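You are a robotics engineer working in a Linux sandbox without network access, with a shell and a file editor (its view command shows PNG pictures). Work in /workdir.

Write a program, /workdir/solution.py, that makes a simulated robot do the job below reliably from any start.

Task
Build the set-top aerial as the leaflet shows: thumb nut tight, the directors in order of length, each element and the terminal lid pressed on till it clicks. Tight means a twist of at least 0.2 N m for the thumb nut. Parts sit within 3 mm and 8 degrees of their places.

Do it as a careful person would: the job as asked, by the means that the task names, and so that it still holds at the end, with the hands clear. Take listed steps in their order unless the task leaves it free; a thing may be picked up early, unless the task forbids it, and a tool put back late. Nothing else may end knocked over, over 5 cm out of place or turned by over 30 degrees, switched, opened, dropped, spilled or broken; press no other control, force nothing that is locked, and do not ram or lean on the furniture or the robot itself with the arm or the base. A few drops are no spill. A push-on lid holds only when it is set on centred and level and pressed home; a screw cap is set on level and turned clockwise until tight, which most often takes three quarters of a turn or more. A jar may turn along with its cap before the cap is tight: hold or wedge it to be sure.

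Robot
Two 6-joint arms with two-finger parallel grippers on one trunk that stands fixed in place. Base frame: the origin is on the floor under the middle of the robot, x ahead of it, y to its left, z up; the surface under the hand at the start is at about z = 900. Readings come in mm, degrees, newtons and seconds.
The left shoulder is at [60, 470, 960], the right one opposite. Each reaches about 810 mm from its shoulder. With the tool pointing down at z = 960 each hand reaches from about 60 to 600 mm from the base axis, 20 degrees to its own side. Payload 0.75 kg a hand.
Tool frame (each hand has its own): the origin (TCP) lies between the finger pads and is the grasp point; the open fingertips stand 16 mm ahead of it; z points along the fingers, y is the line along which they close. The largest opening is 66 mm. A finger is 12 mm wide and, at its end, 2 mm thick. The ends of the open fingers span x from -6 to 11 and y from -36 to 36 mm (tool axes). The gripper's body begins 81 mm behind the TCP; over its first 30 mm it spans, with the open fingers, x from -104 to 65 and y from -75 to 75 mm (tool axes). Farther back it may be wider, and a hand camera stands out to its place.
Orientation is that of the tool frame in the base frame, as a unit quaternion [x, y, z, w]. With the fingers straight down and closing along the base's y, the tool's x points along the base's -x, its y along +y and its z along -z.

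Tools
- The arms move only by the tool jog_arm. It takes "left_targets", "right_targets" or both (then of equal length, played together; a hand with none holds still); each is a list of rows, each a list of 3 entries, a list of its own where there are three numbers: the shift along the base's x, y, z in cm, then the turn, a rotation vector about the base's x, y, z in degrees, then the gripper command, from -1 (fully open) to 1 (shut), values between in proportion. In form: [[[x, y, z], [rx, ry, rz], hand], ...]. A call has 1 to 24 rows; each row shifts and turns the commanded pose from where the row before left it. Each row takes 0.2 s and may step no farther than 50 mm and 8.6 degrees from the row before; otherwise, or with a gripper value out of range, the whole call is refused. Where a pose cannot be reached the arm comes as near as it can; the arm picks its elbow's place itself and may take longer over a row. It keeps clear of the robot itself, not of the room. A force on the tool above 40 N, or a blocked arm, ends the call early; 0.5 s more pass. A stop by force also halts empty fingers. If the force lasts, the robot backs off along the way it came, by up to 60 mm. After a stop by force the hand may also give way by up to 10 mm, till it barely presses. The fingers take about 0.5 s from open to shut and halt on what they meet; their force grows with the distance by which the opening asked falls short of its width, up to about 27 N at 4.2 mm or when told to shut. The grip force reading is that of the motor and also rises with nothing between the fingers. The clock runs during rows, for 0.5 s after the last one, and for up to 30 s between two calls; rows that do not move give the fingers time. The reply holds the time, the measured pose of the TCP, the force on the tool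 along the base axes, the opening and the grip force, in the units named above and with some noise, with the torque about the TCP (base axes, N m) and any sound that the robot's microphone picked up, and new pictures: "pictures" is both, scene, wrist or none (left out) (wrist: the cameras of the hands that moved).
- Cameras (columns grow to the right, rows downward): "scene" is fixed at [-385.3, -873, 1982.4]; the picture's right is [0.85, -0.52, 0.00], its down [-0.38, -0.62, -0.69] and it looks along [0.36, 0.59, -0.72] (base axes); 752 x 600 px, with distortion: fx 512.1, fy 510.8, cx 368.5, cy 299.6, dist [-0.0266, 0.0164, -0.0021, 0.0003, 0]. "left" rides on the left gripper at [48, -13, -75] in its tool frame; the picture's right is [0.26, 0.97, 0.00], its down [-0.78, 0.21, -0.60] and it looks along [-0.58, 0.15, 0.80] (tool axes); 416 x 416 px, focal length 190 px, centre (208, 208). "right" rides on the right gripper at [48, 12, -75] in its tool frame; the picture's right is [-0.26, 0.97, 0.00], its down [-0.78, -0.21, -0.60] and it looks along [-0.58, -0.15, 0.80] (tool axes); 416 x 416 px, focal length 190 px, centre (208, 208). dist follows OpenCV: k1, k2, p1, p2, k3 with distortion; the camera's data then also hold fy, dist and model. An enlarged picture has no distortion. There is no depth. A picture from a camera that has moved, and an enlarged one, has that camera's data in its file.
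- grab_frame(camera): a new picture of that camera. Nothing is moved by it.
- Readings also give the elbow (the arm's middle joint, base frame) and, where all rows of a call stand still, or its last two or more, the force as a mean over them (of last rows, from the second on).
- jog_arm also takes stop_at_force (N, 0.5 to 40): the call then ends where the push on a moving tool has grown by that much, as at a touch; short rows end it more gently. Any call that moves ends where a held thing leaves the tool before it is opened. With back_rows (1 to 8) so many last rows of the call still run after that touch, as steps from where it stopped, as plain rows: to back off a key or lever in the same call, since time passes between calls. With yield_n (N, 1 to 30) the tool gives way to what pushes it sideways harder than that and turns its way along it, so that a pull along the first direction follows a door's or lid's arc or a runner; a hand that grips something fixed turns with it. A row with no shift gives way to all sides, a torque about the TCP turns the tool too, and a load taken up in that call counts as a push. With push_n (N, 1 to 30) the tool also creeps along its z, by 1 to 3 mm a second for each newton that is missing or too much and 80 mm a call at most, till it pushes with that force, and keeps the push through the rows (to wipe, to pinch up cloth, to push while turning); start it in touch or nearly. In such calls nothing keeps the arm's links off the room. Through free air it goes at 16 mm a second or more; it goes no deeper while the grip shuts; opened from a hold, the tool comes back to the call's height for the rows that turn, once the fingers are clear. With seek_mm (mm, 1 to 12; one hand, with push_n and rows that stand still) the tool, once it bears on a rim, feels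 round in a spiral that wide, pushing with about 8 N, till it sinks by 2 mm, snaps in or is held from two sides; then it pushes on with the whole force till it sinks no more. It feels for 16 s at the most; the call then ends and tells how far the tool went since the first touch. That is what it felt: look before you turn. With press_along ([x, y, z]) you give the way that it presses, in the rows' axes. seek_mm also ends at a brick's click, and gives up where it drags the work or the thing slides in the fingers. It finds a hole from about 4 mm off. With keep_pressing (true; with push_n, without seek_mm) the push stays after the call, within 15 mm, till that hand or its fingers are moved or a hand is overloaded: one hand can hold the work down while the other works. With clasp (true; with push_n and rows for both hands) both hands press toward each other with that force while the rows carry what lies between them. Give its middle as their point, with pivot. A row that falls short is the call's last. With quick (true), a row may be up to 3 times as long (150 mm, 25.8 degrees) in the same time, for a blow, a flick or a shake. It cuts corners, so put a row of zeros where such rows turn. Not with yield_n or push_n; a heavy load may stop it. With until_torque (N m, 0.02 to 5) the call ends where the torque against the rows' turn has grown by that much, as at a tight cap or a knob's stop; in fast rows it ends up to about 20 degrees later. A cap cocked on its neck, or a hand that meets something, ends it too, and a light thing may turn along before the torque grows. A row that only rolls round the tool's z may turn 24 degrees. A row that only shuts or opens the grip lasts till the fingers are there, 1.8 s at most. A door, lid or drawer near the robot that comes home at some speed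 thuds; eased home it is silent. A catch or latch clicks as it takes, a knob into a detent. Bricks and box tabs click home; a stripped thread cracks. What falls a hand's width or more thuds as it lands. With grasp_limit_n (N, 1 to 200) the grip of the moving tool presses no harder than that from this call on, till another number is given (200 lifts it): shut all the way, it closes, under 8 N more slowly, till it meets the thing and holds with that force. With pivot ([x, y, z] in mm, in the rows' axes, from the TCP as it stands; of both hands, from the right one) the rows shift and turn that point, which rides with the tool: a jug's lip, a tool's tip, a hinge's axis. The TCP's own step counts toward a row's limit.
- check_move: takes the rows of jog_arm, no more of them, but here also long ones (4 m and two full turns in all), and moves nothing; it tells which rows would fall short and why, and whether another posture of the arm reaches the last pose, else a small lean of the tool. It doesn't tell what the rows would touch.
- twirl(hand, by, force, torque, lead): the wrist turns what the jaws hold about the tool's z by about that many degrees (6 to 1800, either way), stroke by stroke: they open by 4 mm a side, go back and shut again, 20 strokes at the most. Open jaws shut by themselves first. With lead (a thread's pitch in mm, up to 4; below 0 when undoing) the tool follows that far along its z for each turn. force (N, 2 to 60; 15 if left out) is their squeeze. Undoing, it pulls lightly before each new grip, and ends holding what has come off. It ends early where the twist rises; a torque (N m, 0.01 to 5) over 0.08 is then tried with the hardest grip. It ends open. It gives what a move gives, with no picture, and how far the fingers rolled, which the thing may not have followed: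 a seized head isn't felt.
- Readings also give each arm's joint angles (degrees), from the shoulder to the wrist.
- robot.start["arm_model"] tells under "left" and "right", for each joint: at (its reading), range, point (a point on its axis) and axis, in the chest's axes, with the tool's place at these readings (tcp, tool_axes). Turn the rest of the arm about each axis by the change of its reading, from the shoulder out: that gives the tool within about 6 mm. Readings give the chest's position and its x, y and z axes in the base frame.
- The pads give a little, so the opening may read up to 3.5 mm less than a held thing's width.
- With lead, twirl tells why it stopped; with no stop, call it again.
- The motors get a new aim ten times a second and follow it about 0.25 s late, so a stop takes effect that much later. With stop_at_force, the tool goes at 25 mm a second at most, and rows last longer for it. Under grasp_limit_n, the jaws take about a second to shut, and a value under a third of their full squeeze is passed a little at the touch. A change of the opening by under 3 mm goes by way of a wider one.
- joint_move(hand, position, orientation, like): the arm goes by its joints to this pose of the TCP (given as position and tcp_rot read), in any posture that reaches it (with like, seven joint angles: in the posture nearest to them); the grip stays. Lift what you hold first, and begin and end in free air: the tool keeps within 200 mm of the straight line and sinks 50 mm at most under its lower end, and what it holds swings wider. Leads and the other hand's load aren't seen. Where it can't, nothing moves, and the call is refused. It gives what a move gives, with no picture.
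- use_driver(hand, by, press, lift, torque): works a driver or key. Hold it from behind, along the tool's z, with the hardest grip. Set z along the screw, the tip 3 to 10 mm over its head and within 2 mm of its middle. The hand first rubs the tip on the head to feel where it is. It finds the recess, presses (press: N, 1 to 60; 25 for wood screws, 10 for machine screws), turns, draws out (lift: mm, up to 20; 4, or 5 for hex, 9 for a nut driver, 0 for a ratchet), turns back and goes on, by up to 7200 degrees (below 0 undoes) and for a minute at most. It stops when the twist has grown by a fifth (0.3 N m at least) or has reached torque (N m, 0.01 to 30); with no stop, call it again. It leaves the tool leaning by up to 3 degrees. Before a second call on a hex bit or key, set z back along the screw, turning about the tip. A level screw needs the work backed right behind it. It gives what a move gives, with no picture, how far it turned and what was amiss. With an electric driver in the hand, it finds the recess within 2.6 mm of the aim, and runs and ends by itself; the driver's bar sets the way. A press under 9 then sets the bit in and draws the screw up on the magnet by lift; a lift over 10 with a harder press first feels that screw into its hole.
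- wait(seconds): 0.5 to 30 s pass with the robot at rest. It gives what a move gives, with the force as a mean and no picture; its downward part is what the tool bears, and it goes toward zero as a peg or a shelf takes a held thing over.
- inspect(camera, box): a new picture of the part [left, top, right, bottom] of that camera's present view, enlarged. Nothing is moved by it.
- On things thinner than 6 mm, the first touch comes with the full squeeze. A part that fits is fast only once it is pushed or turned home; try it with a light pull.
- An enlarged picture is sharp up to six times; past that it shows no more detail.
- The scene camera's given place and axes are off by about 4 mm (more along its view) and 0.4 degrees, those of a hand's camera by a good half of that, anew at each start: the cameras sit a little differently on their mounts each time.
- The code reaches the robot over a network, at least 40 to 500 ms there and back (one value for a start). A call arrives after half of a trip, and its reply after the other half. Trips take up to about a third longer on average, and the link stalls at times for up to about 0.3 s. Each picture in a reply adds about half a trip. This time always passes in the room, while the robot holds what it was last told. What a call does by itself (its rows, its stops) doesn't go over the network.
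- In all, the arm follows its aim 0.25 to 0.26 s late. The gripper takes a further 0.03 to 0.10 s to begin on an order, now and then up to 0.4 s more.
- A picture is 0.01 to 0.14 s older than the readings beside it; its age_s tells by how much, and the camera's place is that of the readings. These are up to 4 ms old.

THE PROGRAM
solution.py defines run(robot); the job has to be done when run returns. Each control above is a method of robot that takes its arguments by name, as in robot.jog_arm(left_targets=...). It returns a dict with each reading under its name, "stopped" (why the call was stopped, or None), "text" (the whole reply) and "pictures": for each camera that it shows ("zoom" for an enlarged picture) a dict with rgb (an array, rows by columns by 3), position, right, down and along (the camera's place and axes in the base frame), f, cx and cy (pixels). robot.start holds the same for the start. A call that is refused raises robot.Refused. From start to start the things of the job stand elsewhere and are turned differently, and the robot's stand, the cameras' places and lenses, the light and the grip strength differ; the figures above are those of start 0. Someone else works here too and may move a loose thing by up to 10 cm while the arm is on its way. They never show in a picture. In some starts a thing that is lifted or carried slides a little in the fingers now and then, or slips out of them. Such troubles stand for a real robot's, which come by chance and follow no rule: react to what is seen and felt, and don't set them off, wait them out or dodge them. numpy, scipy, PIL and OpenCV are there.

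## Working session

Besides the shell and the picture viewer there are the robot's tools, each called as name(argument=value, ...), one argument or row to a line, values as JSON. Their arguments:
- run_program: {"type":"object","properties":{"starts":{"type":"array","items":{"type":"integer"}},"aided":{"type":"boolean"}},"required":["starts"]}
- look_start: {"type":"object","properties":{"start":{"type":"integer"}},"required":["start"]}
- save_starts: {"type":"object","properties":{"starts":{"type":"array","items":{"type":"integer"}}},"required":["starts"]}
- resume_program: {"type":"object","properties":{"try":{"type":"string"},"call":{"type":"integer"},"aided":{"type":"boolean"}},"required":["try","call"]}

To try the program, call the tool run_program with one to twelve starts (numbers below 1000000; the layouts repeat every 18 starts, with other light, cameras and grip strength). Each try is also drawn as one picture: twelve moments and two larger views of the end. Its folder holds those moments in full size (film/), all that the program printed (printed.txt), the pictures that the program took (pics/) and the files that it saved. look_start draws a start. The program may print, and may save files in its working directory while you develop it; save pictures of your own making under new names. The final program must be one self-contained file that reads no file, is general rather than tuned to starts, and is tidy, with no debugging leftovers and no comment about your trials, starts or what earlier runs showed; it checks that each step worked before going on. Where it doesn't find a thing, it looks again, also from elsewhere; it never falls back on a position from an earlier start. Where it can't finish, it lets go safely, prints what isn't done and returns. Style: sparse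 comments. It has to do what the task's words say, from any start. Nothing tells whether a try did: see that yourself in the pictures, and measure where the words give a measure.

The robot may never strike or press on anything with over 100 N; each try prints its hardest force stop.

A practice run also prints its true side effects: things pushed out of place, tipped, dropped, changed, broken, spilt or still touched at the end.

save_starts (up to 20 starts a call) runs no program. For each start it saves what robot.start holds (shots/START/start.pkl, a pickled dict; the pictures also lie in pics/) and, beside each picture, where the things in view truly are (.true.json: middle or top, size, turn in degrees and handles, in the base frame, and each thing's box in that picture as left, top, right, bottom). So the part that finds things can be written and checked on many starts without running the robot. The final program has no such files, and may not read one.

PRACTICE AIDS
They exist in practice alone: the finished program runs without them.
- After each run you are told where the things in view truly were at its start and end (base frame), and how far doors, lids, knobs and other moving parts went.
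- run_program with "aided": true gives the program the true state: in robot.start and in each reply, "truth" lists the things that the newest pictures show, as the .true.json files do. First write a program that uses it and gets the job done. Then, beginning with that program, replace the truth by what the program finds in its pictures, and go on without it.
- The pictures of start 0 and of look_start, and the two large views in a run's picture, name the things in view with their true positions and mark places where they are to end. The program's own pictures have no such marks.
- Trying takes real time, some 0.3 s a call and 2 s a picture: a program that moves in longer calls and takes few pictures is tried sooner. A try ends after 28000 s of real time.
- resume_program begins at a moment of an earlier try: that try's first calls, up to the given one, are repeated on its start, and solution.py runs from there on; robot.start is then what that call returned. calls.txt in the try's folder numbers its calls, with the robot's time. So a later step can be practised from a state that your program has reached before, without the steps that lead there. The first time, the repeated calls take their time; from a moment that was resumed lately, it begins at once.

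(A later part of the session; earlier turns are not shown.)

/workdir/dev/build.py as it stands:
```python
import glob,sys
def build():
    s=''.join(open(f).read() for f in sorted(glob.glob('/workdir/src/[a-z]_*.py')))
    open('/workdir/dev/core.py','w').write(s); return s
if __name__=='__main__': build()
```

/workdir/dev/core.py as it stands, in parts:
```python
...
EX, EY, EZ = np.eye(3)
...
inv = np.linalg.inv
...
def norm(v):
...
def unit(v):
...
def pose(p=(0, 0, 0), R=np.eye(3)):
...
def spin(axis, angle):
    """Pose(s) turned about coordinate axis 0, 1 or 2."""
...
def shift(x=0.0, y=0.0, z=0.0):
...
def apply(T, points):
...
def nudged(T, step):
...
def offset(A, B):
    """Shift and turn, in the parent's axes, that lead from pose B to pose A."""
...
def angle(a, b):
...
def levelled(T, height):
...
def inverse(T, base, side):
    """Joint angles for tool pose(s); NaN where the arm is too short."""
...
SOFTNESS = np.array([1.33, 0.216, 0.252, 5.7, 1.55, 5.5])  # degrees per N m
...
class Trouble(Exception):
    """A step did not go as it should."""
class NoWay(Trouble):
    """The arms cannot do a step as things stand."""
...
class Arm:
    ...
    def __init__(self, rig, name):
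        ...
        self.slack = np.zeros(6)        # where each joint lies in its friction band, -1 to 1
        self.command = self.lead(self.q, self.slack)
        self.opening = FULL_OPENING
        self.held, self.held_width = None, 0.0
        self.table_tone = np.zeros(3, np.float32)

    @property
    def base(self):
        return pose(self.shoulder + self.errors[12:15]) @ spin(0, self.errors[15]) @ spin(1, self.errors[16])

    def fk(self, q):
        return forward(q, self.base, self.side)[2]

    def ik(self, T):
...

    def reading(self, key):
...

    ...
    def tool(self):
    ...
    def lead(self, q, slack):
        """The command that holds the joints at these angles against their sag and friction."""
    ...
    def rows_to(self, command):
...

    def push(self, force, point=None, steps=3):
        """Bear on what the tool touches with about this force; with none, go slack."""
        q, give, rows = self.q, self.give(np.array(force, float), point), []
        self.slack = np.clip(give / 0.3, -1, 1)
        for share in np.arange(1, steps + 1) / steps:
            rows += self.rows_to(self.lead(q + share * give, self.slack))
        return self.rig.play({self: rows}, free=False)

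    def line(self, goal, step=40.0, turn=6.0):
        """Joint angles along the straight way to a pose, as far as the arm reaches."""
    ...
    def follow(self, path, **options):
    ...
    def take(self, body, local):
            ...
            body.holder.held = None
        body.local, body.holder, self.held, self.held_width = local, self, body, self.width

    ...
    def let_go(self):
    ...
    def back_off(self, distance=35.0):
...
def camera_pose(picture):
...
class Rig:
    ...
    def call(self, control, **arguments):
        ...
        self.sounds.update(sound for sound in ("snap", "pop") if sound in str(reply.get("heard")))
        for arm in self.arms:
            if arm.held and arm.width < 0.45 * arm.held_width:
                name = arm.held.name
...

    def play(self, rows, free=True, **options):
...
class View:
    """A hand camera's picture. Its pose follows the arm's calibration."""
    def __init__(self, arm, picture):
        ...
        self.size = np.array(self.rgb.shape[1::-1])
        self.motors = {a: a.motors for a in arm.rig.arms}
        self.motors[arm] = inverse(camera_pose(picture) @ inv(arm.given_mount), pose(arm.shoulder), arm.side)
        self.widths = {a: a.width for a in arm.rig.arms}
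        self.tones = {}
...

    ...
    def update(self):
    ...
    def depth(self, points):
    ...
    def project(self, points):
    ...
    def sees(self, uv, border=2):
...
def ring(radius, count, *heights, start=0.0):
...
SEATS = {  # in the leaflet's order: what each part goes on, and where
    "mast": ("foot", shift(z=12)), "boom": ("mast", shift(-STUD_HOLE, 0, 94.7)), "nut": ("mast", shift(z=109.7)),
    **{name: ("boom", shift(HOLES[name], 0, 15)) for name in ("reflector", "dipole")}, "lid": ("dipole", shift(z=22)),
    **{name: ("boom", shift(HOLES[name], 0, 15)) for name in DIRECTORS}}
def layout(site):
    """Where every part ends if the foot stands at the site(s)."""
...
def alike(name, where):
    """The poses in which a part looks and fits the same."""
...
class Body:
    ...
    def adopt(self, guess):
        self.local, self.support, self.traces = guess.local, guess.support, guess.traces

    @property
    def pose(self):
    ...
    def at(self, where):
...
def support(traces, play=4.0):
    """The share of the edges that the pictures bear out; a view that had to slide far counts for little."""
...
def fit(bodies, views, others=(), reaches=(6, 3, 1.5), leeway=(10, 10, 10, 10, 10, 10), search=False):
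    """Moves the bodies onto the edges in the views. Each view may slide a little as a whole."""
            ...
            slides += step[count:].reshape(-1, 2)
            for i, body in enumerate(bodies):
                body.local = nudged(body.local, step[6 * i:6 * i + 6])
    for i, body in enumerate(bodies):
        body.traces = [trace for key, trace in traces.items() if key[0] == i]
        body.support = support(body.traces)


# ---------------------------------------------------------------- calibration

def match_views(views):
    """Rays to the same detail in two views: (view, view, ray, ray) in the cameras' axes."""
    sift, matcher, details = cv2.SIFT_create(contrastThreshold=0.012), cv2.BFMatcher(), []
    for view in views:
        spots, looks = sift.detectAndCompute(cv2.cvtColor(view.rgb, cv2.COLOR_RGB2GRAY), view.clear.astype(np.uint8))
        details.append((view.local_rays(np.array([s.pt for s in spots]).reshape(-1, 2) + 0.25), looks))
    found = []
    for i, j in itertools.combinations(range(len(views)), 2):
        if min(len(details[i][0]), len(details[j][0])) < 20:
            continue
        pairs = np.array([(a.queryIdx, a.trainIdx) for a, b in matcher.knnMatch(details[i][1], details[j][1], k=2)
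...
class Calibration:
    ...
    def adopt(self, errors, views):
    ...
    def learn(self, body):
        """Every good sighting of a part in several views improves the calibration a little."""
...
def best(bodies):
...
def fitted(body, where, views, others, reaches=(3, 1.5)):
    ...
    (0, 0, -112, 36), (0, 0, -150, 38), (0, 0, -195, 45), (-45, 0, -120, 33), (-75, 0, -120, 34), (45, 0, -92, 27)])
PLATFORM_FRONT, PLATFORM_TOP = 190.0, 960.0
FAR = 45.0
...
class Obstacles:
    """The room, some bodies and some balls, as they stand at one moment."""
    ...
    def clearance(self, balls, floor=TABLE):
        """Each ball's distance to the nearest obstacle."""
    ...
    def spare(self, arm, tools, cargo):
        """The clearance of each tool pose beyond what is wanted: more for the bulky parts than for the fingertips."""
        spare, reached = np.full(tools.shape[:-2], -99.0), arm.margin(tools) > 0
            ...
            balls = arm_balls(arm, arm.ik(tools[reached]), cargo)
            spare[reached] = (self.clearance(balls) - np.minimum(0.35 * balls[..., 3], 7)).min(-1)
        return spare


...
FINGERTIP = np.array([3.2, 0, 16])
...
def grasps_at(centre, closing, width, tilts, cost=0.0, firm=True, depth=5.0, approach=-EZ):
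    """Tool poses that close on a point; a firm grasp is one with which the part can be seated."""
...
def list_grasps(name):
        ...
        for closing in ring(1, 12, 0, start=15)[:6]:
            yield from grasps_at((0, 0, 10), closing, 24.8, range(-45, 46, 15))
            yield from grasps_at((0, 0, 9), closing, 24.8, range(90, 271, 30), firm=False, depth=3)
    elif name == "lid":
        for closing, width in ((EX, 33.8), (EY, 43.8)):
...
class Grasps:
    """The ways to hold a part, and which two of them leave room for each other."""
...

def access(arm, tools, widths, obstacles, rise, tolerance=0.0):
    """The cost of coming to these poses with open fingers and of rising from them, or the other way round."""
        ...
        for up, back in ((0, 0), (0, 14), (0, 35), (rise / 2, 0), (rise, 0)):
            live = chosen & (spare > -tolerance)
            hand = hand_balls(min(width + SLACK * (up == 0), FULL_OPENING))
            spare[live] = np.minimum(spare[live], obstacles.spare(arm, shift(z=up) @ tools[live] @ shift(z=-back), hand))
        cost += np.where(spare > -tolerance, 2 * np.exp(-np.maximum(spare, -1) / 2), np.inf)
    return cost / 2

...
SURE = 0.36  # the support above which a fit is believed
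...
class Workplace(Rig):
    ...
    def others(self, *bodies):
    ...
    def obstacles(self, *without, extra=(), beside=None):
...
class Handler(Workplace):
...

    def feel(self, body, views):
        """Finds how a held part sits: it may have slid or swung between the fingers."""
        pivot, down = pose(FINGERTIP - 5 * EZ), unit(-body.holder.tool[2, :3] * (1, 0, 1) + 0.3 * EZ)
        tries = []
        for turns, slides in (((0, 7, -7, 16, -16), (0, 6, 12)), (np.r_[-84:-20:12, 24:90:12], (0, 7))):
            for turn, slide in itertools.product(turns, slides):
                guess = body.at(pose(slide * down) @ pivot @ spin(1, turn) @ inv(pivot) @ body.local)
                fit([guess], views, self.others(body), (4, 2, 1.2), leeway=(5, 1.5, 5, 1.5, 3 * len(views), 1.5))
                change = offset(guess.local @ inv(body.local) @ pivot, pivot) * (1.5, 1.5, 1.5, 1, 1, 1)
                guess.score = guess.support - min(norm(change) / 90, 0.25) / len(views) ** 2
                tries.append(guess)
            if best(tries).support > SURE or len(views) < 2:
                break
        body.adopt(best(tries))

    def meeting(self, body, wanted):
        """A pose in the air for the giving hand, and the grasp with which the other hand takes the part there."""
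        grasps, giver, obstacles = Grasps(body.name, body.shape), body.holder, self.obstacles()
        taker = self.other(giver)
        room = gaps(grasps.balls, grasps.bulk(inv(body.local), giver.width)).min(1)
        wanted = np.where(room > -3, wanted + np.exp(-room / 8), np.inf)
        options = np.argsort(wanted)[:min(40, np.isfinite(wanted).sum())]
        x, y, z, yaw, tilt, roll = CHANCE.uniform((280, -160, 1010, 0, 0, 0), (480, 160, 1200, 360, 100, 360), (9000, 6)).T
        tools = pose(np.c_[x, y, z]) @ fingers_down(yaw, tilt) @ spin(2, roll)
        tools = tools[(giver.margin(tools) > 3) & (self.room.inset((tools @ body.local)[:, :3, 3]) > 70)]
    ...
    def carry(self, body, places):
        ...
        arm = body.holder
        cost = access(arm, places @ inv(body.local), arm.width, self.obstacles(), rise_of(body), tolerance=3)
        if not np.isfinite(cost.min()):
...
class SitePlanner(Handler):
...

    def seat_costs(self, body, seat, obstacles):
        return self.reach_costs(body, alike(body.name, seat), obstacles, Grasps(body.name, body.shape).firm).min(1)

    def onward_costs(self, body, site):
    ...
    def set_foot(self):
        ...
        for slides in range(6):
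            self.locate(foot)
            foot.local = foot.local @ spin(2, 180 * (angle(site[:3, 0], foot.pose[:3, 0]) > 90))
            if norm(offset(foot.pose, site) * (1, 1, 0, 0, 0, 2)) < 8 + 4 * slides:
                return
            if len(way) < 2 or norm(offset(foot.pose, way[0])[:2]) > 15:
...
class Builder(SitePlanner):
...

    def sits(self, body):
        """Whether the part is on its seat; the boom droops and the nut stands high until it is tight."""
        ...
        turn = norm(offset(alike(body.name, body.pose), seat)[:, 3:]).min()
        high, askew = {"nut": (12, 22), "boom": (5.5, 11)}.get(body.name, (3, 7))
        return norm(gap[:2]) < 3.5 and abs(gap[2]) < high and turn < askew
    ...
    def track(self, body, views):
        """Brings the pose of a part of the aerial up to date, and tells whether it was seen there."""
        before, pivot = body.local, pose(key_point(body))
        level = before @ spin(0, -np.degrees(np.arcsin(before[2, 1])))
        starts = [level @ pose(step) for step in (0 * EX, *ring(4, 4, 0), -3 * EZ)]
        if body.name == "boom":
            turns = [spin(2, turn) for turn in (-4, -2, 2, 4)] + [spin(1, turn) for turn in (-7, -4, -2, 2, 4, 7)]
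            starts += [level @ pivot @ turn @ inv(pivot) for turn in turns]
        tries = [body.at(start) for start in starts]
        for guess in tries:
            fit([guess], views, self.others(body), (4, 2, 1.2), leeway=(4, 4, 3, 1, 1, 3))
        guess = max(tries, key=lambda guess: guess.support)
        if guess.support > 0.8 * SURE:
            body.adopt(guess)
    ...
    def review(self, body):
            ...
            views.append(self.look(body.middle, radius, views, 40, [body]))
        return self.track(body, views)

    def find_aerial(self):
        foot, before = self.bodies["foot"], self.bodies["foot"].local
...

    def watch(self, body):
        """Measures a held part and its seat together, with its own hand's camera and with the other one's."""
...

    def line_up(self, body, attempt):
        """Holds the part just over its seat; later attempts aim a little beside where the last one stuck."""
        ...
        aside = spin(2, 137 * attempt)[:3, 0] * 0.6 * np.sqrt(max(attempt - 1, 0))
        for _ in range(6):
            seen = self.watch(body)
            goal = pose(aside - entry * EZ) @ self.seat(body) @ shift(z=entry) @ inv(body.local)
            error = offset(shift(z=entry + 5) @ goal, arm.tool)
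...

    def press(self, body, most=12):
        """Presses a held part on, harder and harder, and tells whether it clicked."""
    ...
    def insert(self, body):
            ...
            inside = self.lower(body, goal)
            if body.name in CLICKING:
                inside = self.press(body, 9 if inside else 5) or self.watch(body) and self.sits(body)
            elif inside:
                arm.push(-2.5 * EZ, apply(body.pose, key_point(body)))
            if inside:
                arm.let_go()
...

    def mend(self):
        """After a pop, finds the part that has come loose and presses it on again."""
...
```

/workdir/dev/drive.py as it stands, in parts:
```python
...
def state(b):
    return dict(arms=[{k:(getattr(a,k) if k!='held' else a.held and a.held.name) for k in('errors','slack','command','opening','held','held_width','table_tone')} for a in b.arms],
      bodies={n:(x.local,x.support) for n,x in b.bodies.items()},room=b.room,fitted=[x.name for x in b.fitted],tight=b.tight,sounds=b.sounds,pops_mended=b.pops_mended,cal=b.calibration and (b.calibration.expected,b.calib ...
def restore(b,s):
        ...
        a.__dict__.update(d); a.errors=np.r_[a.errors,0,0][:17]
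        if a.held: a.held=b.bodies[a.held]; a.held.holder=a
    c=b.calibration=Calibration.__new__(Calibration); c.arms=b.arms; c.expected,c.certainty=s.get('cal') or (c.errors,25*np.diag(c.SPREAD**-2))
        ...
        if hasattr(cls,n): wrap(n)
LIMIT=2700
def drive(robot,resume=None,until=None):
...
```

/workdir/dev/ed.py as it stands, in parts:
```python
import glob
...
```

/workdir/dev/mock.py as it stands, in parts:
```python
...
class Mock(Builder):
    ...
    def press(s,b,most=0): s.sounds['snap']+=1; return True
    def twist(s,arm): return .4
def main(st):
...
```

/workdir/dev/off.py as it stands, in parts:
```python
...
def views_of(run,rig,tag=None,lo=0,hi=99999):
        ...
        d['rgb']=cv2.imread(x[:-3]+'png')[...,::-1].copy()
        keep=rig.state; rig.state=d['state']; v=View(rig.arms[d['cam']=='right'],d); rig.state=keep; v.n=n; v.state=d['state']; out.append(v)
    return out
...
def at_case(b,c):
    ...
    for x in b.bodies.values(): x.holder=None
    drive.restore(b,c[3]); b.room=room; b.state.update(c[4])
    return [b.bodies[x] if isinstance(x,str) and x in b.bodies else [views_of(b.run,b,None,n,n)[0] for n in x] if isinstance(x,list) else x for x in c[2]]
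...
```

```bash
cd /workdir/dev && sed -i 's/    def twist(s,arm): return .4/    def twist(s,arm): return .4\n    def stroke(s,arm,t): s.robot.block[arm.name]=24.3; super().stroke(arm,t)/' mock.py; grep -m3 'clear [a-z]* ' ../tmp/mock13.txt | cut -c1-100; grep 'clear ref' ../tmp/mock{6,16}.txt | grep -v ':<' | cut -c1-120; grep again ../tmp/mock{5,8}.txt | uniq; cat > t.py <<'E'
from t_site import *
np.set_printoptions(precision=1,linewidth=250)
b=load(13); boom=b.bodies['boom']; G=Grasps('boom',boom.shape); print(ps(boom.pose))
site,way,w=b.choose_site(); print(ps(site),b.burdens(boom,site,way),swept(boom,way),len(b.free_spots(boom,b.ghosts(site,'boom',way))))
seat=b.seat_costs(boom,layout(site)['boom'],Obstacles(b.room,b.ghosts(site,'boom')))
for nm,c in(('now',b.pick_costs(boom,b.among())),('later',b.pick_costs(boom,b.among(*b.ghosts(site,'boom')))),('seat',seat)):
    for side in (0,1): print(nm.ljust(6),side,' '.join('-' if x==np.inf else str(min(9,int(x*3))) for x in c[side,G.firm].reshape(2,-1,2).transpose(0,2,1).ravel()))
for st in (6,16):
  b=load(st); nut=b.bodies['nut']; print(ps(nut.pose),ps(b.bodies['reflector'].pose),b.pick_costs(nut,b.obstacles(nut)).min(1),b.pick_costs(nut,b.among()).min(1))
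E
python t.py
```

```text
>  persist clear yellow (322.0 59.6 900.0 y90 t0.0) <(25, 4, 4)>
>   clear yellow (322.0 59.6 900.0 y90 t0.0) <(25, 4, 4)>
<   clear yellow (322.0 59.6 900.0 y90 t0.0) <(25, 4, 4)> ->   2s
../tmp/mock6.txt:> clear reflector (411.0 113.8 900.0 y71 t0.2) [] [nut]
../tmp/mock16.txt:> clear reflector (387.3 -106.7 899.9 y66 t0.6) [] [nut]
../tmp/mock5.txt:Trying again: no free spot for the boom.
../tmp/mock8.txt:Trying again: no grasp serves for the dipole.
(235.8 54.1 900.5 y-92 t0.5)
(322.0 59.6 900.0 y90 t0.0) (np.float64(inf), np.float64(19.207281125549933)) False 0
now    0 - - - - - - - - - - - - - - - - - - - - - - - - - - - - - - - - - - - - - - - -
now    1 - - - - - - - - - - - - - - - - - - - - - - - - - - - - - - - - - - - - - - - -
later  0 - - - - - - - - - - - - - - - - - - - - - - - - - - - - - - - - - - - - - - - -
later  1 - - - - - - - - - - - - - - - - - - - - - - - - - - - - - - - - - - - - - - - -
seat   0 - - - - 1 0 0 0 0 0 - - - 1 0 0 0 0 0 0 - - - - 0 0 0 0 0 0 - - - 0 0 0 0 0 0 0
seat   1 0 0 - - - - - - - - 0 - - - - - - - - - 0 1 - - - - - - - - 1 - - - - - - - - -
(486.5 -358.3 901.2 y-136 t9.6) (404.6 -296.0 925.6 y91 t0.3) [inf inf] [inf 0.3]
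(348.9 -539.7 899.2 y9 t3.8) (399.4 -505.8 924.2 y89 t0.8) [inf inf] [inf 0.4]
```

```bash
cd /workdir/dev && cat > t.py <<'E'
from off import *
ims=[]
for s in (13,):
    b=builder_of(f'025_start{s}'); V=views_of(b.run,b,None,0,42)
    for v in V:
        uv=v.project(np.array([[190,y,960.] for y in range(-600,600,20)])); v.k=v.sees(uv).sum()
    for v in sorted(V,key=lambda v:-v.k)[:6:2]:
        im=cv2.resize(v.rgb,None,fx=1.25,fy=1.25)
        for x,z,c in((184,960,(255,0,0)),(184,900,(0,0,255))):
            P=np.array([[x,y,z] for y in range(-600,600,20)],float)
            for u in v.project(P[v.depth(P)>20]): cv2.circle(im,tuple((u*1.25).astype(int)),1,c,-1)
        ims.append(im); print(v.eye)
show(ims,3)
E
python t.py
```

```text
[ 320.31 -664.68 1250.61]
[ 290.39   69.64 1194.49]
[ 199.53  126.94 1196.36]
```

View /workdir/tmp/a.png

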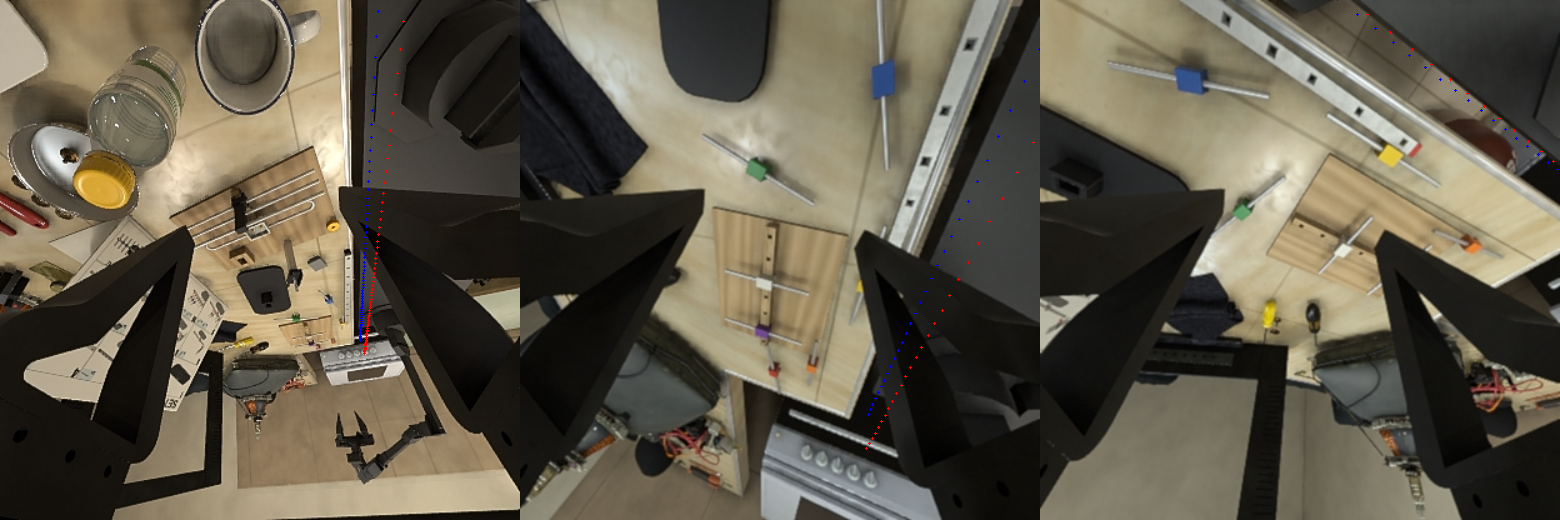

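```bash
cd /workdir/dev && cat > t.py <<'E'
from off import *
ims=[]
for s in (13,):
    b=builder_of(f'025_start{s}'); V=views_of(b.run,b,None,0,42)
    for v in V:
        uv=v.project(np.array([[190,y,960.] for y in range(-600,600,20)])); v.k=v.sees(uv).sum()
    for v in sorted(V,key=lambda v:-v.k)[:3:2]:
        im=cv2.resize((255*(v.rgb/255)**.5).astype(np.uint8),None,fx=1.25,fy=1.25)
        for P,c in((np.array([[184,y,833] for y in range(-600,600,20)],float),(255,0,0)),*[(ring(80,30,-45)+a.base[:3,3],(0,0,255)) for a in b.arms]):
            for u in v.project(P[v.depth(P)>20]): cv2.circle(im,tuple((u*1.25).astype(int)),1,c,-1)
        ims.append(im); print(v.eye)
sc=pickle.load(open('/workdir/runs/025_start13/start.pkl','rb'))['pictures']['scene']['rgb']
ims.append(cv2.resize((255*(sc/255)**.6).astype(np.uint8)[100:500,150:550],(520,520)))
show(ims,3)
E
python t.py
```

```text
[ 320.31 -664.68 1250.61]
[ 290.39   69.64 1194.49]
```

View /workdir/tmp/a.png

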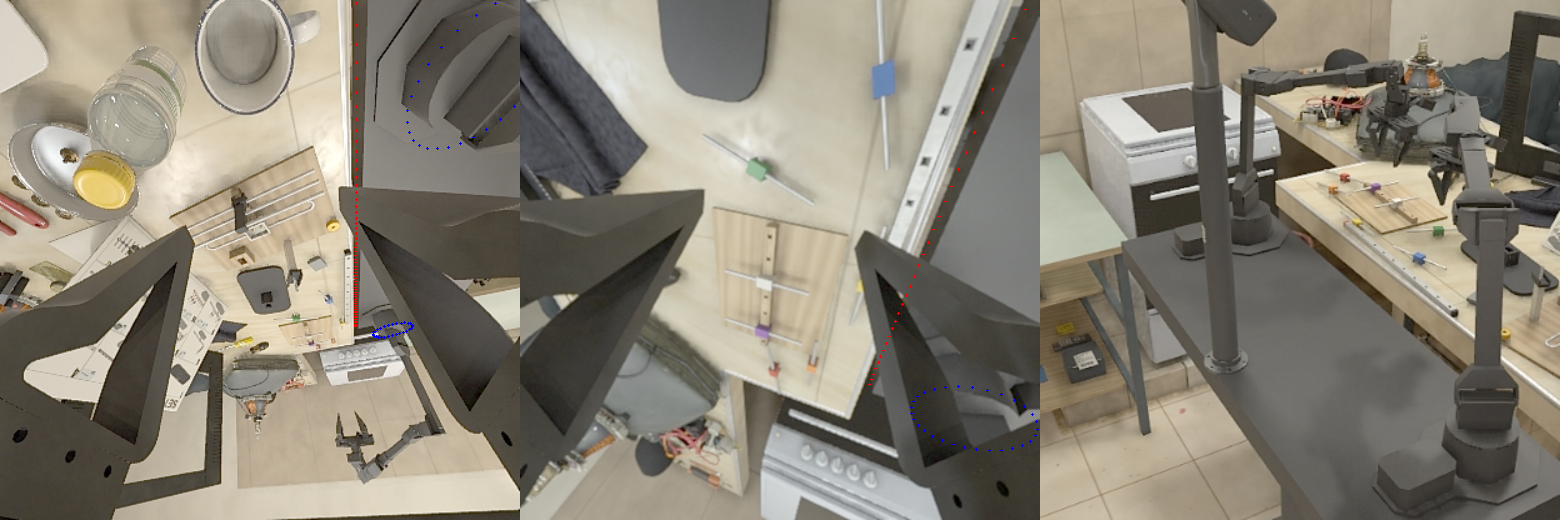

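```bash
cd /workdir/dev && python - <<'E'
from ed import *
sub('PLATFORM_FRONT, PLATFORM_TOP = 190.0, 960.0','PLATFORM_FRONT, PLATFORM_TOP = 160.0, 930.0')
sub('''            spare[reached] = (self.clearance(balls) - np.minimum(0.35 * balls[..., 3], 7)).min(-1)
''','''            clearance, wanted = self.clearance(balls), np.minimum(0.35 * balls[..., 3], 7)
            short = np.minimum(clearance, 0) + np.clip(clearance / wanted, 0, 1) - 1
            spare[reached] = np.maximum(clearance - wanted, short).min(-1)
''')
sub('''"""The clearance of each tool pose beyond what is wanted: more for the bulky parts than for the fingertips."""''',
 '''"""The clearance of each tool pose beyond a margin that grows with bulk; it is -1 where things touch."""''')
sub('''live = chosen & (spare > -tolerance)''','''live = chosen & (spare > -tolerance)''')
sub('''rise, tolerance=0.0):''','''rise, tolerance=0.8):''')
sub('''2 * np.exp(-np.maximum(spare, -1) / 2), np.inf)''','''2 * np.exp(-np.abs(spare) / 2) + 7 * np.maximum(-spare, 0), np.inf)''')
sub('''tolerance=3)''','''tolerance=4)''')
sub('''            yield from grasps_at((0, 0, 10), closing, 24.8, range(-45, 46, 15))
''','''            yield from grasps_at((0, 0, 10), closing, 24.8, range(-45, 46, 15))
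            yield from grasps_at((0, 0, 12), closing, 24.8, range(-30, 31, 15), 1.0, depth=2)
''')
E
(./mocks 5 6 13 16 > ../tmp/mocks.txt 2>&1 &) ; cat > t.py <<'E'
from off import *
import collections
for s in (0,1,4,7):
    C=cases_of(f'024_start{s}')
    print(s,' '.join(f"{c[0]}:{c[2][0][:3]}{len(c[2][1])}" for c in C if c[1]=='feel'))
E
python t.py; cat t2.py
```

```text
0 66:blu1 111:mas2 114:mas2 147:boo2 152:boo2 181:nut2 345:ref2 348:ref2 376:dip2 380:dip2 383:dip2 412:lid2 416:lid2 446:red2 450:red2 462:red2 466:red2 509:ora2 513:ora2 526:ora2 530:ora2 559:yel2 563:yel2 611:gre2 615:gre2 628:gre2 633:gre2 646:gre2 662:gre2 677:gre2 680:gre2 693:gre2 696:gre2 707:gre2
1 60:blu1 79:mas1 120:nut1 167:mas2 170:mas2 207:boo2 211:boo2 243:nut2 246:nut2 254:nut2 257:nut2 264:nut2 272:nut2 275:nut2 284:nut2 293:nut2 302:nut2 305:nut2 308:nut2 316:nut2 319:nut2 520:ref2 523:ref2 535:ref2 538:ref2 552:ref2 555:ref2 566:ref2 569:ref2 572:ref2 584:ref2 587:ref2 601:ref2 607:ref2 610:ref2 622:ref2 626:ref2 637:ref2 643:ref2 647:ref2 651:ref2 655:ref2 659:ref2 663:ref1
4 66:gre1 85:whi1 128:mas2 131:mas2 164:boo2 168:boo2 183:boo2 187:boo2 191:boo2 206:boo2 219:boo2 223:boo2 251:nut2 255:nut2 397:ref2 400:ref2 411:ref2 414:ref2 443:dip2 447:dip2 450:dip2 476:lid2 479:lid2 492:lid2 495:lid2 501:lid2 509:lid2 513:lid2 541:red2 544:red2 554:red2 559:red2 562:red2 566:red2 593:ora1 614:ora1 635:ora1 654:ora1 674:ora1 696:ora1
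7 67:dip1 90:yel1 111:blu1 133:whi1 149:nut1 194:mas2 198:mas2 214:mas2 230:mas2 265:boo2 270:boo2 308:nut2 312:nut2 315:nut2 319:nut2 322:nut2 465:ref2 565:ref2 568:ref2 580:ref2 584:ref2 597:ref2 601:ref2 605:ref2 609:ref2 613:ref2 617:ref2 621:ref1 657:ref2 660:ref2 671:ref2 674:ref2 677:ref2 707:dip2 711:dip2 722:dip2 725:dip2 728:dip2 740:dip2 743:dip2 756:dip2 759:dip2 791:lid2 794:lid2 803:lid2 806:lid2 818:lid2 821:lid2 833:lid2 836:lid2 842:lid2 847:lid2 851:lid2 855:lid2 862:lid2 866:lid2 879:lid2 882:lid2 895:lid2 899:lid1 922:lid2 925:lid2 928:lid2 934:lid2 939:lid2 945:lid2 952:lid2 956:lid2 971:lid2 974:lid2 987:lid2 993:lid2 1002:lid2 1007:lid2 1018:lid2
from off import *
b=builder_of('024_start7'); V=views_of(b.run,b,None,0,45); ims=[]
shape = Shape([("black", corners, 0) for corners in both_fingers(PAD, FULL_OPENING)], step=1.5)
shape.edges = [column[shape.edges[0][:, 2] > PAD[:, 2].min()] for column in shape.edges]
for a in b.arms:
    for v in [v for v in V if v.arm is a][2:5:2]:
        v.clear[:]=True; ims.append(draw(v,[Body('pads',shape,np.eye(4),a)],k=2,gamma=.6)[330:660])
show(ims,2)
```

```bash
cd /workdir/dev && cat ../tmp/mocks.txt; sed -n '/^def guesses/,/^def holes_shown/p;/^def identify(/,$p' ../src/h_find.py
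```

```text
def guesses(body, mark, views):
    """Poses that explain the paints round a mark, the best one for each way the part may lie."""
    shape, (_, anchor, size) = body.shape, MARKS[body.name]
    radius = norm(shape.corners - anchor).max() + size / 4 + 8
    low = np.r_[mark[:2] - radius, TABLE + 1]
    high = np.r_[mark[:2] + radius, mark[2] + min(radius, 10 + shape.high[2] - anchor[2]) + 20]
    votes = Votes(views, np.unique(shape.paints, axis=0), low, high, np.clip(radius / 40, 2, 3))
    channel = votes.channel(shape.paints)
    odds = 1 / np.sqrt(np.bincount(channel)[channel])
    pick = CHANCE.choice(len(channel), 160, p=odds / odds.sum())
    skin, normals, channel = shape.skin[pick] - anchor, shape.normals[pick], channel[pick]
    gyration = np.sqrt(np.mean(norm(skin) ** 2) - np.mean(skin ** 2, 0))

    def merit(T):
        inner = apply(T, skin - normals * (1.8 + size / 50))
        outer = apply(T, skin + normals * (3.5 + size / 50))
        sunk = np.maximum(TABLE - inner[..., 2].min(-1), 0)
        return np.mean(votes.read(inner, channel) - 0.7 * votes.read(outer, channel), -1) - 0.02 * sunk

    found = []
    for up in RESTING_UPS[body.name]:
        for rise in (0, -22, 22) if body.name == "reflector" and up is EZ else (0,):
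            T = pose(mark + rise * EZ) @ spin(2, np.arange(0, 360, 1.5)) @ standing(up)
            for spread in (9, 7, 5, 4, 3, 2, 1.5, 1):
                T = np.repeat(T[np.argsort(-merit(T))[:2 + int(spread * 2)]], 16, 0)
                noise = CHANCE.normal(size=(len(T), 6)) * spread * (np.arange(len(T)) % 16 > 0)[:, None]
                T = T @ pose(noise[:, :3] * (0.3 + size / 150), rot(noise[:, 3:] * np.minimum(40 / gyration, 0.5)))
            score = merit(T)
            found.append((score.max(), T[score.argmax()] @ shift(*-np.array(anchor))))
    return found


def lowest(body):
    return apply(body.pose, body.shape.corners)[:, 2].min() - TABLE


def variants(body):
    """Poses that a rough guess is easily mistaken for."""
    name, where = body.name, body.local
    if name in FLAT:
        flat = pose((*body.middle[:2], TABLE + 7.5)) @ spin(2, heading(where[:3, 0]))
        return [flat @ spin(0, roll) @ shift(z=-7.5) for roll in range(0, 360, 90 if name == "boom" else 360)]
    middle = {"nut": 10.1, "lid": 5, "dipole": 13.3, "mast": 95, "reflector": 35}.get(name, 7)
    centred, poses = where @ shift(z=middle), [where]
    if abs(where[2, 2]) < 0.85:
        turns = [spin(2, 90)] if name == "mast" else [spin(1, turn) for turn in (90, 180, 270)]
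        poses += [centred @ turn @ shift(z=-middle) for turn in turns]
    if name == "reflector":
        poses += [where @ shift(z=rung) for where in poses[:3:2] for rung in (-28, 28)]
    upright = levelled(centred @ spin(1, 180 * (where[2, 2] < 0)), centred[2, 3])
    for turn in {"mast": (0, 45, 90, 135), "nut": (0, 15), "lid": (0, 90)}.get(name, (0,)):
        poses += [upright @ spin(2, turn) @ spin(1, flip) @ shift(z=-middle) for flip in (180, 0)]
        poses += [levelled(poses[-1], TABLE + floor - body.shape.low[2]) for floor in FLOORS]
    if name == "nut":
        poses += [upright @ spin(2, turn) @ spin(1, 50) @ shift(z=-middle) for turn in range(0, 360, 45)]
    return [where for where in poses if lowest(body.at(where)) > -8]


def rated(guess):
    """Scores a fitted body that lies about: standing flat is likely, floating or sunk in the table is not."""
    height, upright = lowest(guess), guess.local[2, 2]
    flat = upright > 0.997 and min(abs(height - floor) for floor in FLOORS) < 2
    guess.score = guess.support + 0.04 * (upright > 0.95) + 0.04 * flat - 0.03 * max(-2 - height, height - 22, 0)
    return guess


def holes_shown(boom, views):
def identify(body, marks, views, others):
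    """The best fit of a loose part at each of the marks, the likeliest first."""
    found, most = [], 0.15
    for mark in marks:
        showing = sharpest(views, mark, 7)
        if body.shape.high.max() > 110:
            showing += [v for v in views if v.f < 250 and v not in showing and norm(v.eye - mark) < 500]
        options = guesses(body, mark, showing) if len(showing) > 1 else []
        own = max([0] + [merit for merit, _ in options])
        most = max(most, own)
        tries = [fitted(body, where, views, others, (6, 3, 1.5)) for merit, where in options if merit > 0.55 * most]
        if tries:
            found.append(polished(best(tries), views, others) if best(tries).score > 0.17 else best(tries))
            found[-1].score += own / 2
            if found[-1].score > 0.8:
                break
    return sorted(found, key=lambda guess: -guess.score)


def identify_flat(body, top, views, others):
    for other in others:
        if other.name in FLAT:
            top.tone[top.under(other)] = 0
    tries = [Body(body.name, body.shape, where) for where in top.guesses(body)]
    for guess in tries:
        near = sorted(views, key=lambda view: norm(view.eye - guess.middle) / view.f)
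        fit([guess], near[:12], others, reaches=(4, 2, 1.5), leeway=(5, 5, 2, 0.05, 0.05, 3))
    return best(map(rated, tries))
```

```bash
cd /workdir/dev && python - <<'E'
from ed import *
sub('''        self.local, self.support, self.traces = guess.local, guess.support, guess.traces
''','''        self.local = levelled(guess.local, guess.local[2, 3]) if self.name == "foot" else guess.local
        self.support, self.traces = guess.support, guess.traces
''')
# readings kept as state
sub('''    @property
    def motors(self):
        read = pose(self.reading("position"), Rotation.from_quat(self.reading("tcp_rot")).as_matrix())
        return inverse(read, pose(self.shoulder), self.side)
''','''    def read_motors(self):
        read = pose(self.reading("position"), Rotation.from_quat(self.reading("tcp_rot")).as_matrix())
        self.motors = inverse(read, pose(self.shoulder), self.side)
''')
sub('''        self.command = self.lead(self.q, self.slack)
        self.opening''','''        self.read_motors()
        self.command = self.lead(self.q, self.slack)
        self.opening''')
sub('''        for arm in self.arms:
            if arm.held and arm.width''','''        for arm in self.arms if "left_position" in reply else ():
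            arm.read_motors()
        for arm in self.arms:
            if arm.held and arm.width''')
sub('''        self.motors = {a: a.motors for a in arm.rig.arms}
        self.motors[arm] = inverse(camera_pose(picture) @ inv(arm.given_mount), pose(arm.shoulder), arm.side)
''','''        arm.motors = inverse(camera_pose(picture) @ inv(arm.given_mount), pose(arm.shoulder), arm.side)
        self.motors = {a: a.motors for a in arm.rig.arms}
''')
cut('''    for i, body in enumerate(bodies):
        body.traces = [trace for key''',None,'''    for i, body in enumerate(bodies):
        body.traces = [trace for key, trace in traces.items() if key[0] == i]
        body.support = support(body.traces)


def refit(body, starts, views, others, leeway, doubt):
    """The best fit from several starts; doubt tells how much support a pose forfeits by being unlikely."""
    def merit(guess):
        return guess.support - doubt(guess.local)

    tries = []
    for start, reach in itertools.product(starts, (3.5, 9)):
        tries.append(body.at(start))
        fit(tries[-1:], views, others, (reach, 2.5), leeway, search=reach > 5)
    tries = sorted(tries, key=merit)[-4:]
    for guess in tries:
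        fit([guess], views, others, (3, 1.5, 1.2), leeway)
    return max(tries, key=merit)
''')
cut('''    def feel(self, body, views):''','''    def meeting(''','''    def feel(self, body, views):
        """Finds how a held part sits: it may have slid or swung, but it stays midway between the fingers."""
        def change(local, since):
            return offset(local @ inv(since) @ pivot, pivot)

        def doubt(local):
            askew = norm(change(local, arm.taken) * (0, 1, 0, 0.3, 0, 0.3))
            moved = norm(change(local, body.local) * (1.5, 1.5, 1.5, 1, 1, 1))
            return 0.02 * min(max(askew - 2, 0), 6) + min(moved / 90, 0.25) / len(views) ** 2

        arm, pivot, tries = body.holder, pose(FINGERTIP - 5 * EZ), []
        centred = nudged(pivot, change(body.local, arm.taken) * (1, 0, 1, 0.5, 1, 0.5)) @ inv(pivot) @ arm.taken
        down = unit(-arm.tool[2, :3] * (1, 0, 1) + 0.3 * EZ)
        for turns, slides in [((0, 6, -6, 14, -14), (0 * EZ, 9 * down)), ((0, 10, -10), (10 * EX, -10 * EX, -9 * down)),
                              (np.r_[-84:-20:12, 24:90:12], (3 * down,))][:2 + (len(views) > 1)]:
            starts = [pose(slide) @ pivot @ spin(1, turn) @ inv(pivot) @ centred for turn in turns for slide in slides]
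            tries.append(refit(body, starts, views, self.others(body), (5, 0.7, 5, 1, 3 * len(views), 1), doubt))
            tries[-1].score = tries[-1].support - doubt(tries[-1].local)
            if best(tries).support > 1.2 * SURE:
                break
        body.adopt(best(tries))
        self.calibration.learn(body)

''')
sub('''        body.local, body.holder, self.held, self.held_width = local, self, body, self.width''','''        body.local, body.holder = local, self
        self.held, self.taken, self.held_width = body, local, self.width''')
sub('''self.held, self.held_width = None, 0.0''','''self.held, self.taken, self.held_width = None, None, 0.0''')
cut('''        before, pivot = body.local, pose(key_point(body))
''','''        if guess.support > 0.8 * SURE:''','''        before, pivot = body.local, pose(key_point(body))
        bases = [before @ spin(0, -np.degrees(np.arcsin(before[2, 1])))]
        if body.name in SEATS:
            seats = alike(body.name, self.seat(body))
            bases.append(seats[norm(offset(seats, before)).argmin()])
        turns = [np.eye(4), *spin(2, np.array([-3, 3])), *spin(1, np.array([-7, -3.5, 3.5, 7]))]
        starts = [base @ pivot @ turn @ inv(pivot) for base in bases for turn in turns[:7 if body.name in SEATS else 3]]
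        guess = refit(body, starts, views, self.others(body), (4, 4, 3, 1, 1, 3),
                      lambda where: 0.002 * norm(offset(where @ pivot, before @ pivot)))
''')
sub('''        self.locate(foot)
        foot.local = foot.local @ spin(2, 180 * (angle(before[:3, 0], foot.pose[:3, 0]) > 90))
        self.carry_along(foot, before)
''','''        if not self.review(foot):
            self.locate(foot)
            foot.local = foot.local @ spin(2, 180 * (angle(before[:3, 0], foot.pose[:3, 0]) > 90))
            self.carry_along(foot, before)
''')
sub('''        return self.track(body, views)

    def find''','''        if body.name in CLICKING:
            self.track(self.host(body), views)
        return self.track(body, views)

    def find''')
cut('''    def watch(self, body):''','''    def line_up(''','''    def watch(self, body, sides=2):
        """Measures a held part and its seat together, with its own hand's camera and with the other one's."""
        host, entry = self.host(body), ENTRIES.get(body.name, 9)
        point = apply(self.seat(body), key_point(body) + (entry + 6) * EZ)
        radius = {"nut": 32, "lid": 45}.get(body.name, 75)
        views = [self.zoom(body.holder, point, 0.8 * radius)]
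        for _ in range(sides):
            views.append(self.look(point, radius, views, 25, [body, host]))
        self.feel(body, views)
        if not self.track(host, views):
            self.find_aerial()
            return False
        before = host.local
        fit([body, host], views, self.others(body, host), (2.5, 1.5, 1.2), leeway=(2, 2, 2, 1, 1, 1))
        self.carry_along(host, before)
        return body.support > 0.7 * SURE

''')
sub('''        for _ in range(6):
            seen = self.watch(body)
''','''        for _ in range(6):
            seen = self.watch(body, 1 if self.height(body) > entry + 10 else 2)
''')
sub('''    def sits(self, body):''','''    def height(self, body):
        return apply(inv(self.seat(body)) @ body.pose, key_point(body))[2]

    def sits(self, body):''')
sub('''.get(body.name, (3, 7))''','''.get(body.name, (4.6 if body.name == "lid" else 5.5, 9))''')
sub('''    def push(self, force, point=None, steps=3):
        """Bear on what the tool touches with about this force; with none, go slack."""
        q, give, rows = self.q, self.give(np.array(force, float), point), []
        self.slack = np.clip(give / 0.3, -1, 1)
        for share in np.arange(1, steps + 1) / steps:
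            rows += self.rows_to(self.lead(q + share * give, self.slack))
        return self.rig.play({self: rows}, free=False)
''','''    def push(self, force, point=None, trim=0.0):
        """Bear on what the tool touches with about this force; with none, go slack."""
        give, start = self.give(np.array(force, float), point), self.command
        self.slack = np.clip(give / 0.3, -1, 1)
        way = offset(self.lead(self.q + give + trim, self.slack), start)
        rows = [row for share in (1 / 3, 2 / 3, 1) for row in self.rows_to(nudged(start, share * way))]
        return self.rig.play({self: rows}, free=False)
''')
cut('''    def press(self, body, most=12):''','''    def mend(''','''    def press(self, body, most):
        """Presses a held part on, harder and harder, square to the boom as that dips; tells whether it clicked."""
        arm, seats, trim = body.holder, alike(body.name, self.seat(body)), 0
        seat, socket = seats[norm(offset(seats, body.pose)).argmin()], self.bodies["foot"].pose @ shift(z=30)
        lever = (inv(socket) @ seat)[0, 3]
        for force in np.arange(3, most + 1, 1.5):
            sunk = max(2 - self.height(body), 0)
            if self.sounds["snap"] or sunk > 6 + abs(lever) / 16:
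                break
            aim = socket @ spin(1, np.degrees(sunk * lever / (lever ** 2 + 80 ** 2))) @ inv(socket) @ seat
            aim[2, 3] = body.pose[2, 3]
            lag = np.nan_to_num(arm.ik(aim @ inv(body.local)) - arm.q)
            trim = np.clip(trim + 0.6 * lag, -2 * SOFTNESS, 2 * SOFTNESS)
            arm.push(-force * aim[:3, 2], body.pose[:3, 3], lag + trim)
        for _ in range(2):
            arm.push(-1.0 * EZ, body.pose[:3, 3])
        return self.sounds["snap"] > 0

    def insert(self, body):
        arm = body.holder
        self.hover(body)
        for attempt in range(9 if body.name == "nut" else 5):
            goal = self.line_up(body, attempt)
            self.sounds["snap"] = 0
            inside = self.lower(body, goal)
            if body.name in CLICKING:
                inside = self.press(body, 10 if inside else 5) or self.watch(body) and self.sits(body)
            elif inside:
                arm.push(-2.5 * EZ, apply(body.pose, key_point(body)))
            if inside:
                arm.let_go()
                arm.back_off()
                return
            arm.follow(arm.line(shift(z=ENTRIES.get(body.name, 9) + 6) @ goal, 4))
        raise Trouble(f"the {body.name} does not go onto its seat")

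    def press_again(self, body):
        grasps, where = Grasps(body.name, body.shape), body.pose
        cost = self.seat_costs(body, where, self.obstacles(body), turned=False) + grasps.costs
        if not np.isfinite(cost.min()):
            raise NoWay(f"no hand gets at the {body.name}")
        side, index = np.unravel_index((cost + self.whims(cost.shape)).argmin(), cost.shape)
        arm, self.sounds["snap"] = self.arms[side], 0
        self.grip(arm, body, grasps.tools[index], grasps.widths[index])
        self.press(body, 15)
        arm.let_go()
        arm.back_off()
        body.local = where

    def on_aerial(self, body):
        """Whether a part that was let go of up on the aerial is still there."""
        return not body.holder and body.local is not None and norm(offset(body.pose, self.seat(body))[:3]) < 30 and self.review(body)

    def fit_part(self, body):
        aloft = self.on_aerial(body)
        if not (aloft and self.sits(body)):
            site = self.bodies["foot"].pose
            if not aloft:
                self.uncover(body, site)
            try:
                self.fetch(body, self.seat_costs(body, self.seat(body), self.obstacles(body)))
            except NoGrasp:
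                self.move_aside(body, self.ghosts(site, body.name), self.onward_costs(body, site))
                raise
            self.insert(body)
            if not (body.name in CLICKING and self.sounds["snap"]) and not (self.review(body) and self.sits(body)):
                raise Trouble(f"the {body.name} is not on its seat")
        if body.name in CLICKING:
            if not self.sounds["snap"]:
                self.press_again(body)
            if not self.sounds["snap"]:
                raise Trouble(f"the {body.name} has not clicked")
            body.local = self.seat(body)
        self.fitted.append(body)
        self.sounds["snap"] = 0

''')
sub('''    def seat_costs(self, body, seat, obstacles):
        return self.reach_costs(body, alike(body.name, seat), obstacles, Grasps(body.name, body.shape).firm).min(1)
''','''    def seat_costs(self, body, seat, obstacles, turned=True):
        """By arm and grasp: the cost of seating a part, which a leaning hand does less well."""
        grasps, seats = Grasps(body.name, body.shape), alike(body.name, seat)[:None if turned else 1]
        return self.reach_costs(body, seats, obstacles, grasps.firm).min(1) + 2.5 * (1 + grasps.tools[:, 2, 2])
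''')
s=open('off.py').read()
s=s.replace("keep=rig.state; rig.state=d['state']; v=View(rig.arms[d['cam']=='right'],d); rig.state=keep;","keep=rig.state; rig.state=d['state']; [a.read_motors() for a in rig.arms]; v=View(rig.arms[d['cam']=='right'],d); rig.state=keep; [a.read_motors() for a in rig.arms];")
s=s.replace("b.state.update(c[4])","b.state.update(c[4]); [a.read_motors() for a in b.arms]")
open('off.py','w').write(s)
s=open('drive.py').read()
s=s.replace("'held','held_width'","'held','taken','held_width'").replace("a.held.holder=a","a.held.holder=a; a.taken=d.get('taken',a.held.local)")
open('drive.py','w').write(s)
E
cat ../tmp/mocks.txt
cat > t.py <<'E'
from off import *
from drive import ps
for s,N in ((1,(520,523,538)),(7,(465,597,605,609,842,847,855,862,866,879,922,928,939))):
    b=builder_of(f'024_start{s}'); E=pickle.load(open(b.run+'/newcal0.pkl','rb'))
    for c in cases_of(f'024_start{s}'):
        if c[1]=='feel' and c[0] in N:
            body,V=at_case(b,c); b.calibration.adopt(E[0],V); b.calibration.expected,b.calibration.certainty=E; t=time.time(); L=body.local
            b.feel(body,V); t=time.time()-t; h=b.host(body); H=h.local; ok=b.track(h,V); su=body.support,h.support
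            fit([body, h], V, b.others(body, h), (2.5, 1.5, 1.2), leeway=(2, 2, 2, 1, 1, 1))
            tr=lambda x:x.middle-np.array([*c[5][x.name][0]['centre'][:2],np.mean(c[5][x.name][0]['foot_top_z'])])
            print(s,c[0],body.name,np.round(su,2),offset(body.local,L).round(0),'tilt',angle(body.pose[:3,2],EZ).round(),c[5][body.name][0]['tilt'],'rel',(tr(body)-tr(h)).round(1),'slides',[norm(t.slide).round(1).item() for t in body.traces],round(t,1))
E
python t.py
```

```text
6 ok calls 341 pics 128 time 969 cpu 51 mem 269 (411.0 113.8 900.0 y71 t0.2) again::0 **:0 hand_over:dip,nut,nut move_aside:dip,lid
1 520 reflector [0.53 0.75] [-0.  0. -1. -0.  0.  1.] tilt 1.0 1 rel [-1.7 -0.8 -0.3] slides [0.0, 0.3] 0.5
1 523 reflector [0.51 0.77] [ 1. -0.  1.  0. -0.  0.] tilt 2.0 1 rel [-1.   0.2  1.3] slides [0.0, 0.3] 0.4
1 538 reflector [0.52 0.8 ] [ 2.  0.  1.  0. -1. -0.] tilt 2.0 2 rel [-0.7 -0.   0.2] slides [0.0, 0.2] 0.4
7 465 reflector [0.42 0.46] [ 0. -0. -4. -0. -1. -0.] tilt 8.0 9 rel [ 2.6  3.5 -0.8] slides [0.0, 0.5] 1.5
7 597 reflector [0.52 0.65] [ 7.  0. -9. -0.  4. -1.] tilt 11.0 10 rel [ 0.7 -1.5 -1.5] slides [0.1, 1.0] 0.9
7 605 reflector [0.46 0.64] [ 6.  1. -7. -1.  6. -1.] tilt 6.0 4 rel [ 0.5 -1.5 -1.7] slides [0.1, 1.1] 0.6
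7 609 reflector [0.46 0.63] [ 5.  0. -7. -1.  7. -0.] tilt 7.0 6 rel [ 0.2 -1.7 -0.6] slides [0.1, 1.4] 0.5
7 842 lid [0.42 0.57] [-3.  0.  4.  0.  4.  0.] tilt 2.0 2 rel [-0.7 -1.  -0.9] slides [0.0, 0.9] 1.3
7 847 lid [0.5  0.57] [ 1. -1. -1.  0. 23.  0.] tilt 24.0 23 rel [ 1.1 -1.3 -0.2] slides [0.0, 0.5] 1.2
7 855 lid [0.44 0.55] [-1. -0.  1. -0. -7. -0.] tilt 6.0 25 rel [ 1.1 -1.6 -4.6] slides [0.0, 0.2] 0.4
7 862 lid [0.38 0.55] [ 3. -1.  1. -0. 41. -0.] tilt 49.0 49 rel [-0.1  0.5 -4.9] slides [0.0, 0.6] 1.1
7 866 lid [0.46 0.7 ] [ 2. -0. -1. -0. 15. -0.] tilt 49.0 49 rel [-0.3  1.7 -0.6] slides [0.2, 0.0] 0.4
7 879 lid [0.26 0.43] [-3. -1.  2.  1. -1.  0.] tilt 53.0 71 rel [-3.   4.3 -1.7] slides [0.0, 0.1] 1.2
7 922 lid [0.38 0.49] [ 1.  1. -1. -0. -1.  0.] tilt 1.0 2 rel [-0.2 -2.  -1.2] slides [0.0, 0.9] 1.2
7 928 lid [0.39 0.44] [-0.  0.  0. -1. -3. -0.] tilt 3.0 4 rel [-0.1 -0.2  0.1] slides [0.0, 0.4] 1.2
7 939 lid [0.44 0.51] [ 2.  0.  1.  1. 37.  0.] tilt 38.0 35 rel [-1.4 -1.4 -1.1] slides [0.0, 0.2] 1.1
```

```bash
sleep 150; cd /workdir; cat tmp/mocks.txt; pgrep -fa mock.py
```

```text
6 ok calls 341 pics 128 time 969 cpu 51 mem 269 (411.0 113.8 900.0 y71 t0.2) again::0 **:0 hand_over:dip,nut,nut move_aside:dip,lid
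5 ok calls 388 pics 148 time 1129 cpu 91 mem 268 (447.9 -164.5 899.9 y176 t0.1) again::4 **:2 hand_over:whi,whi,red,ora,yel move_aside:ora,whi,boo,boo,boo,boo,boo
13 ok calls 348 pics 126 time 947 cpu 49 mem 269 (322.0 59.6 899.2 y90 t0.5) again::0 **:0 hand_over:yel,yel move_aside:yel,gre,blu
16 ok calls 393 pics 144 time 1200 cpu 60 mem 269 (387.3 -106.7 899.9 y66 t0.0) again::0 **:2 hand_over:dip,red,ora move_aside:dip,lid,ref
```

```bash
cd /workdir; sed -i 's/^LIMIT=2700/LIMIT=2100/' dev/drive.py; dev/use
```

```text
(no output)
```

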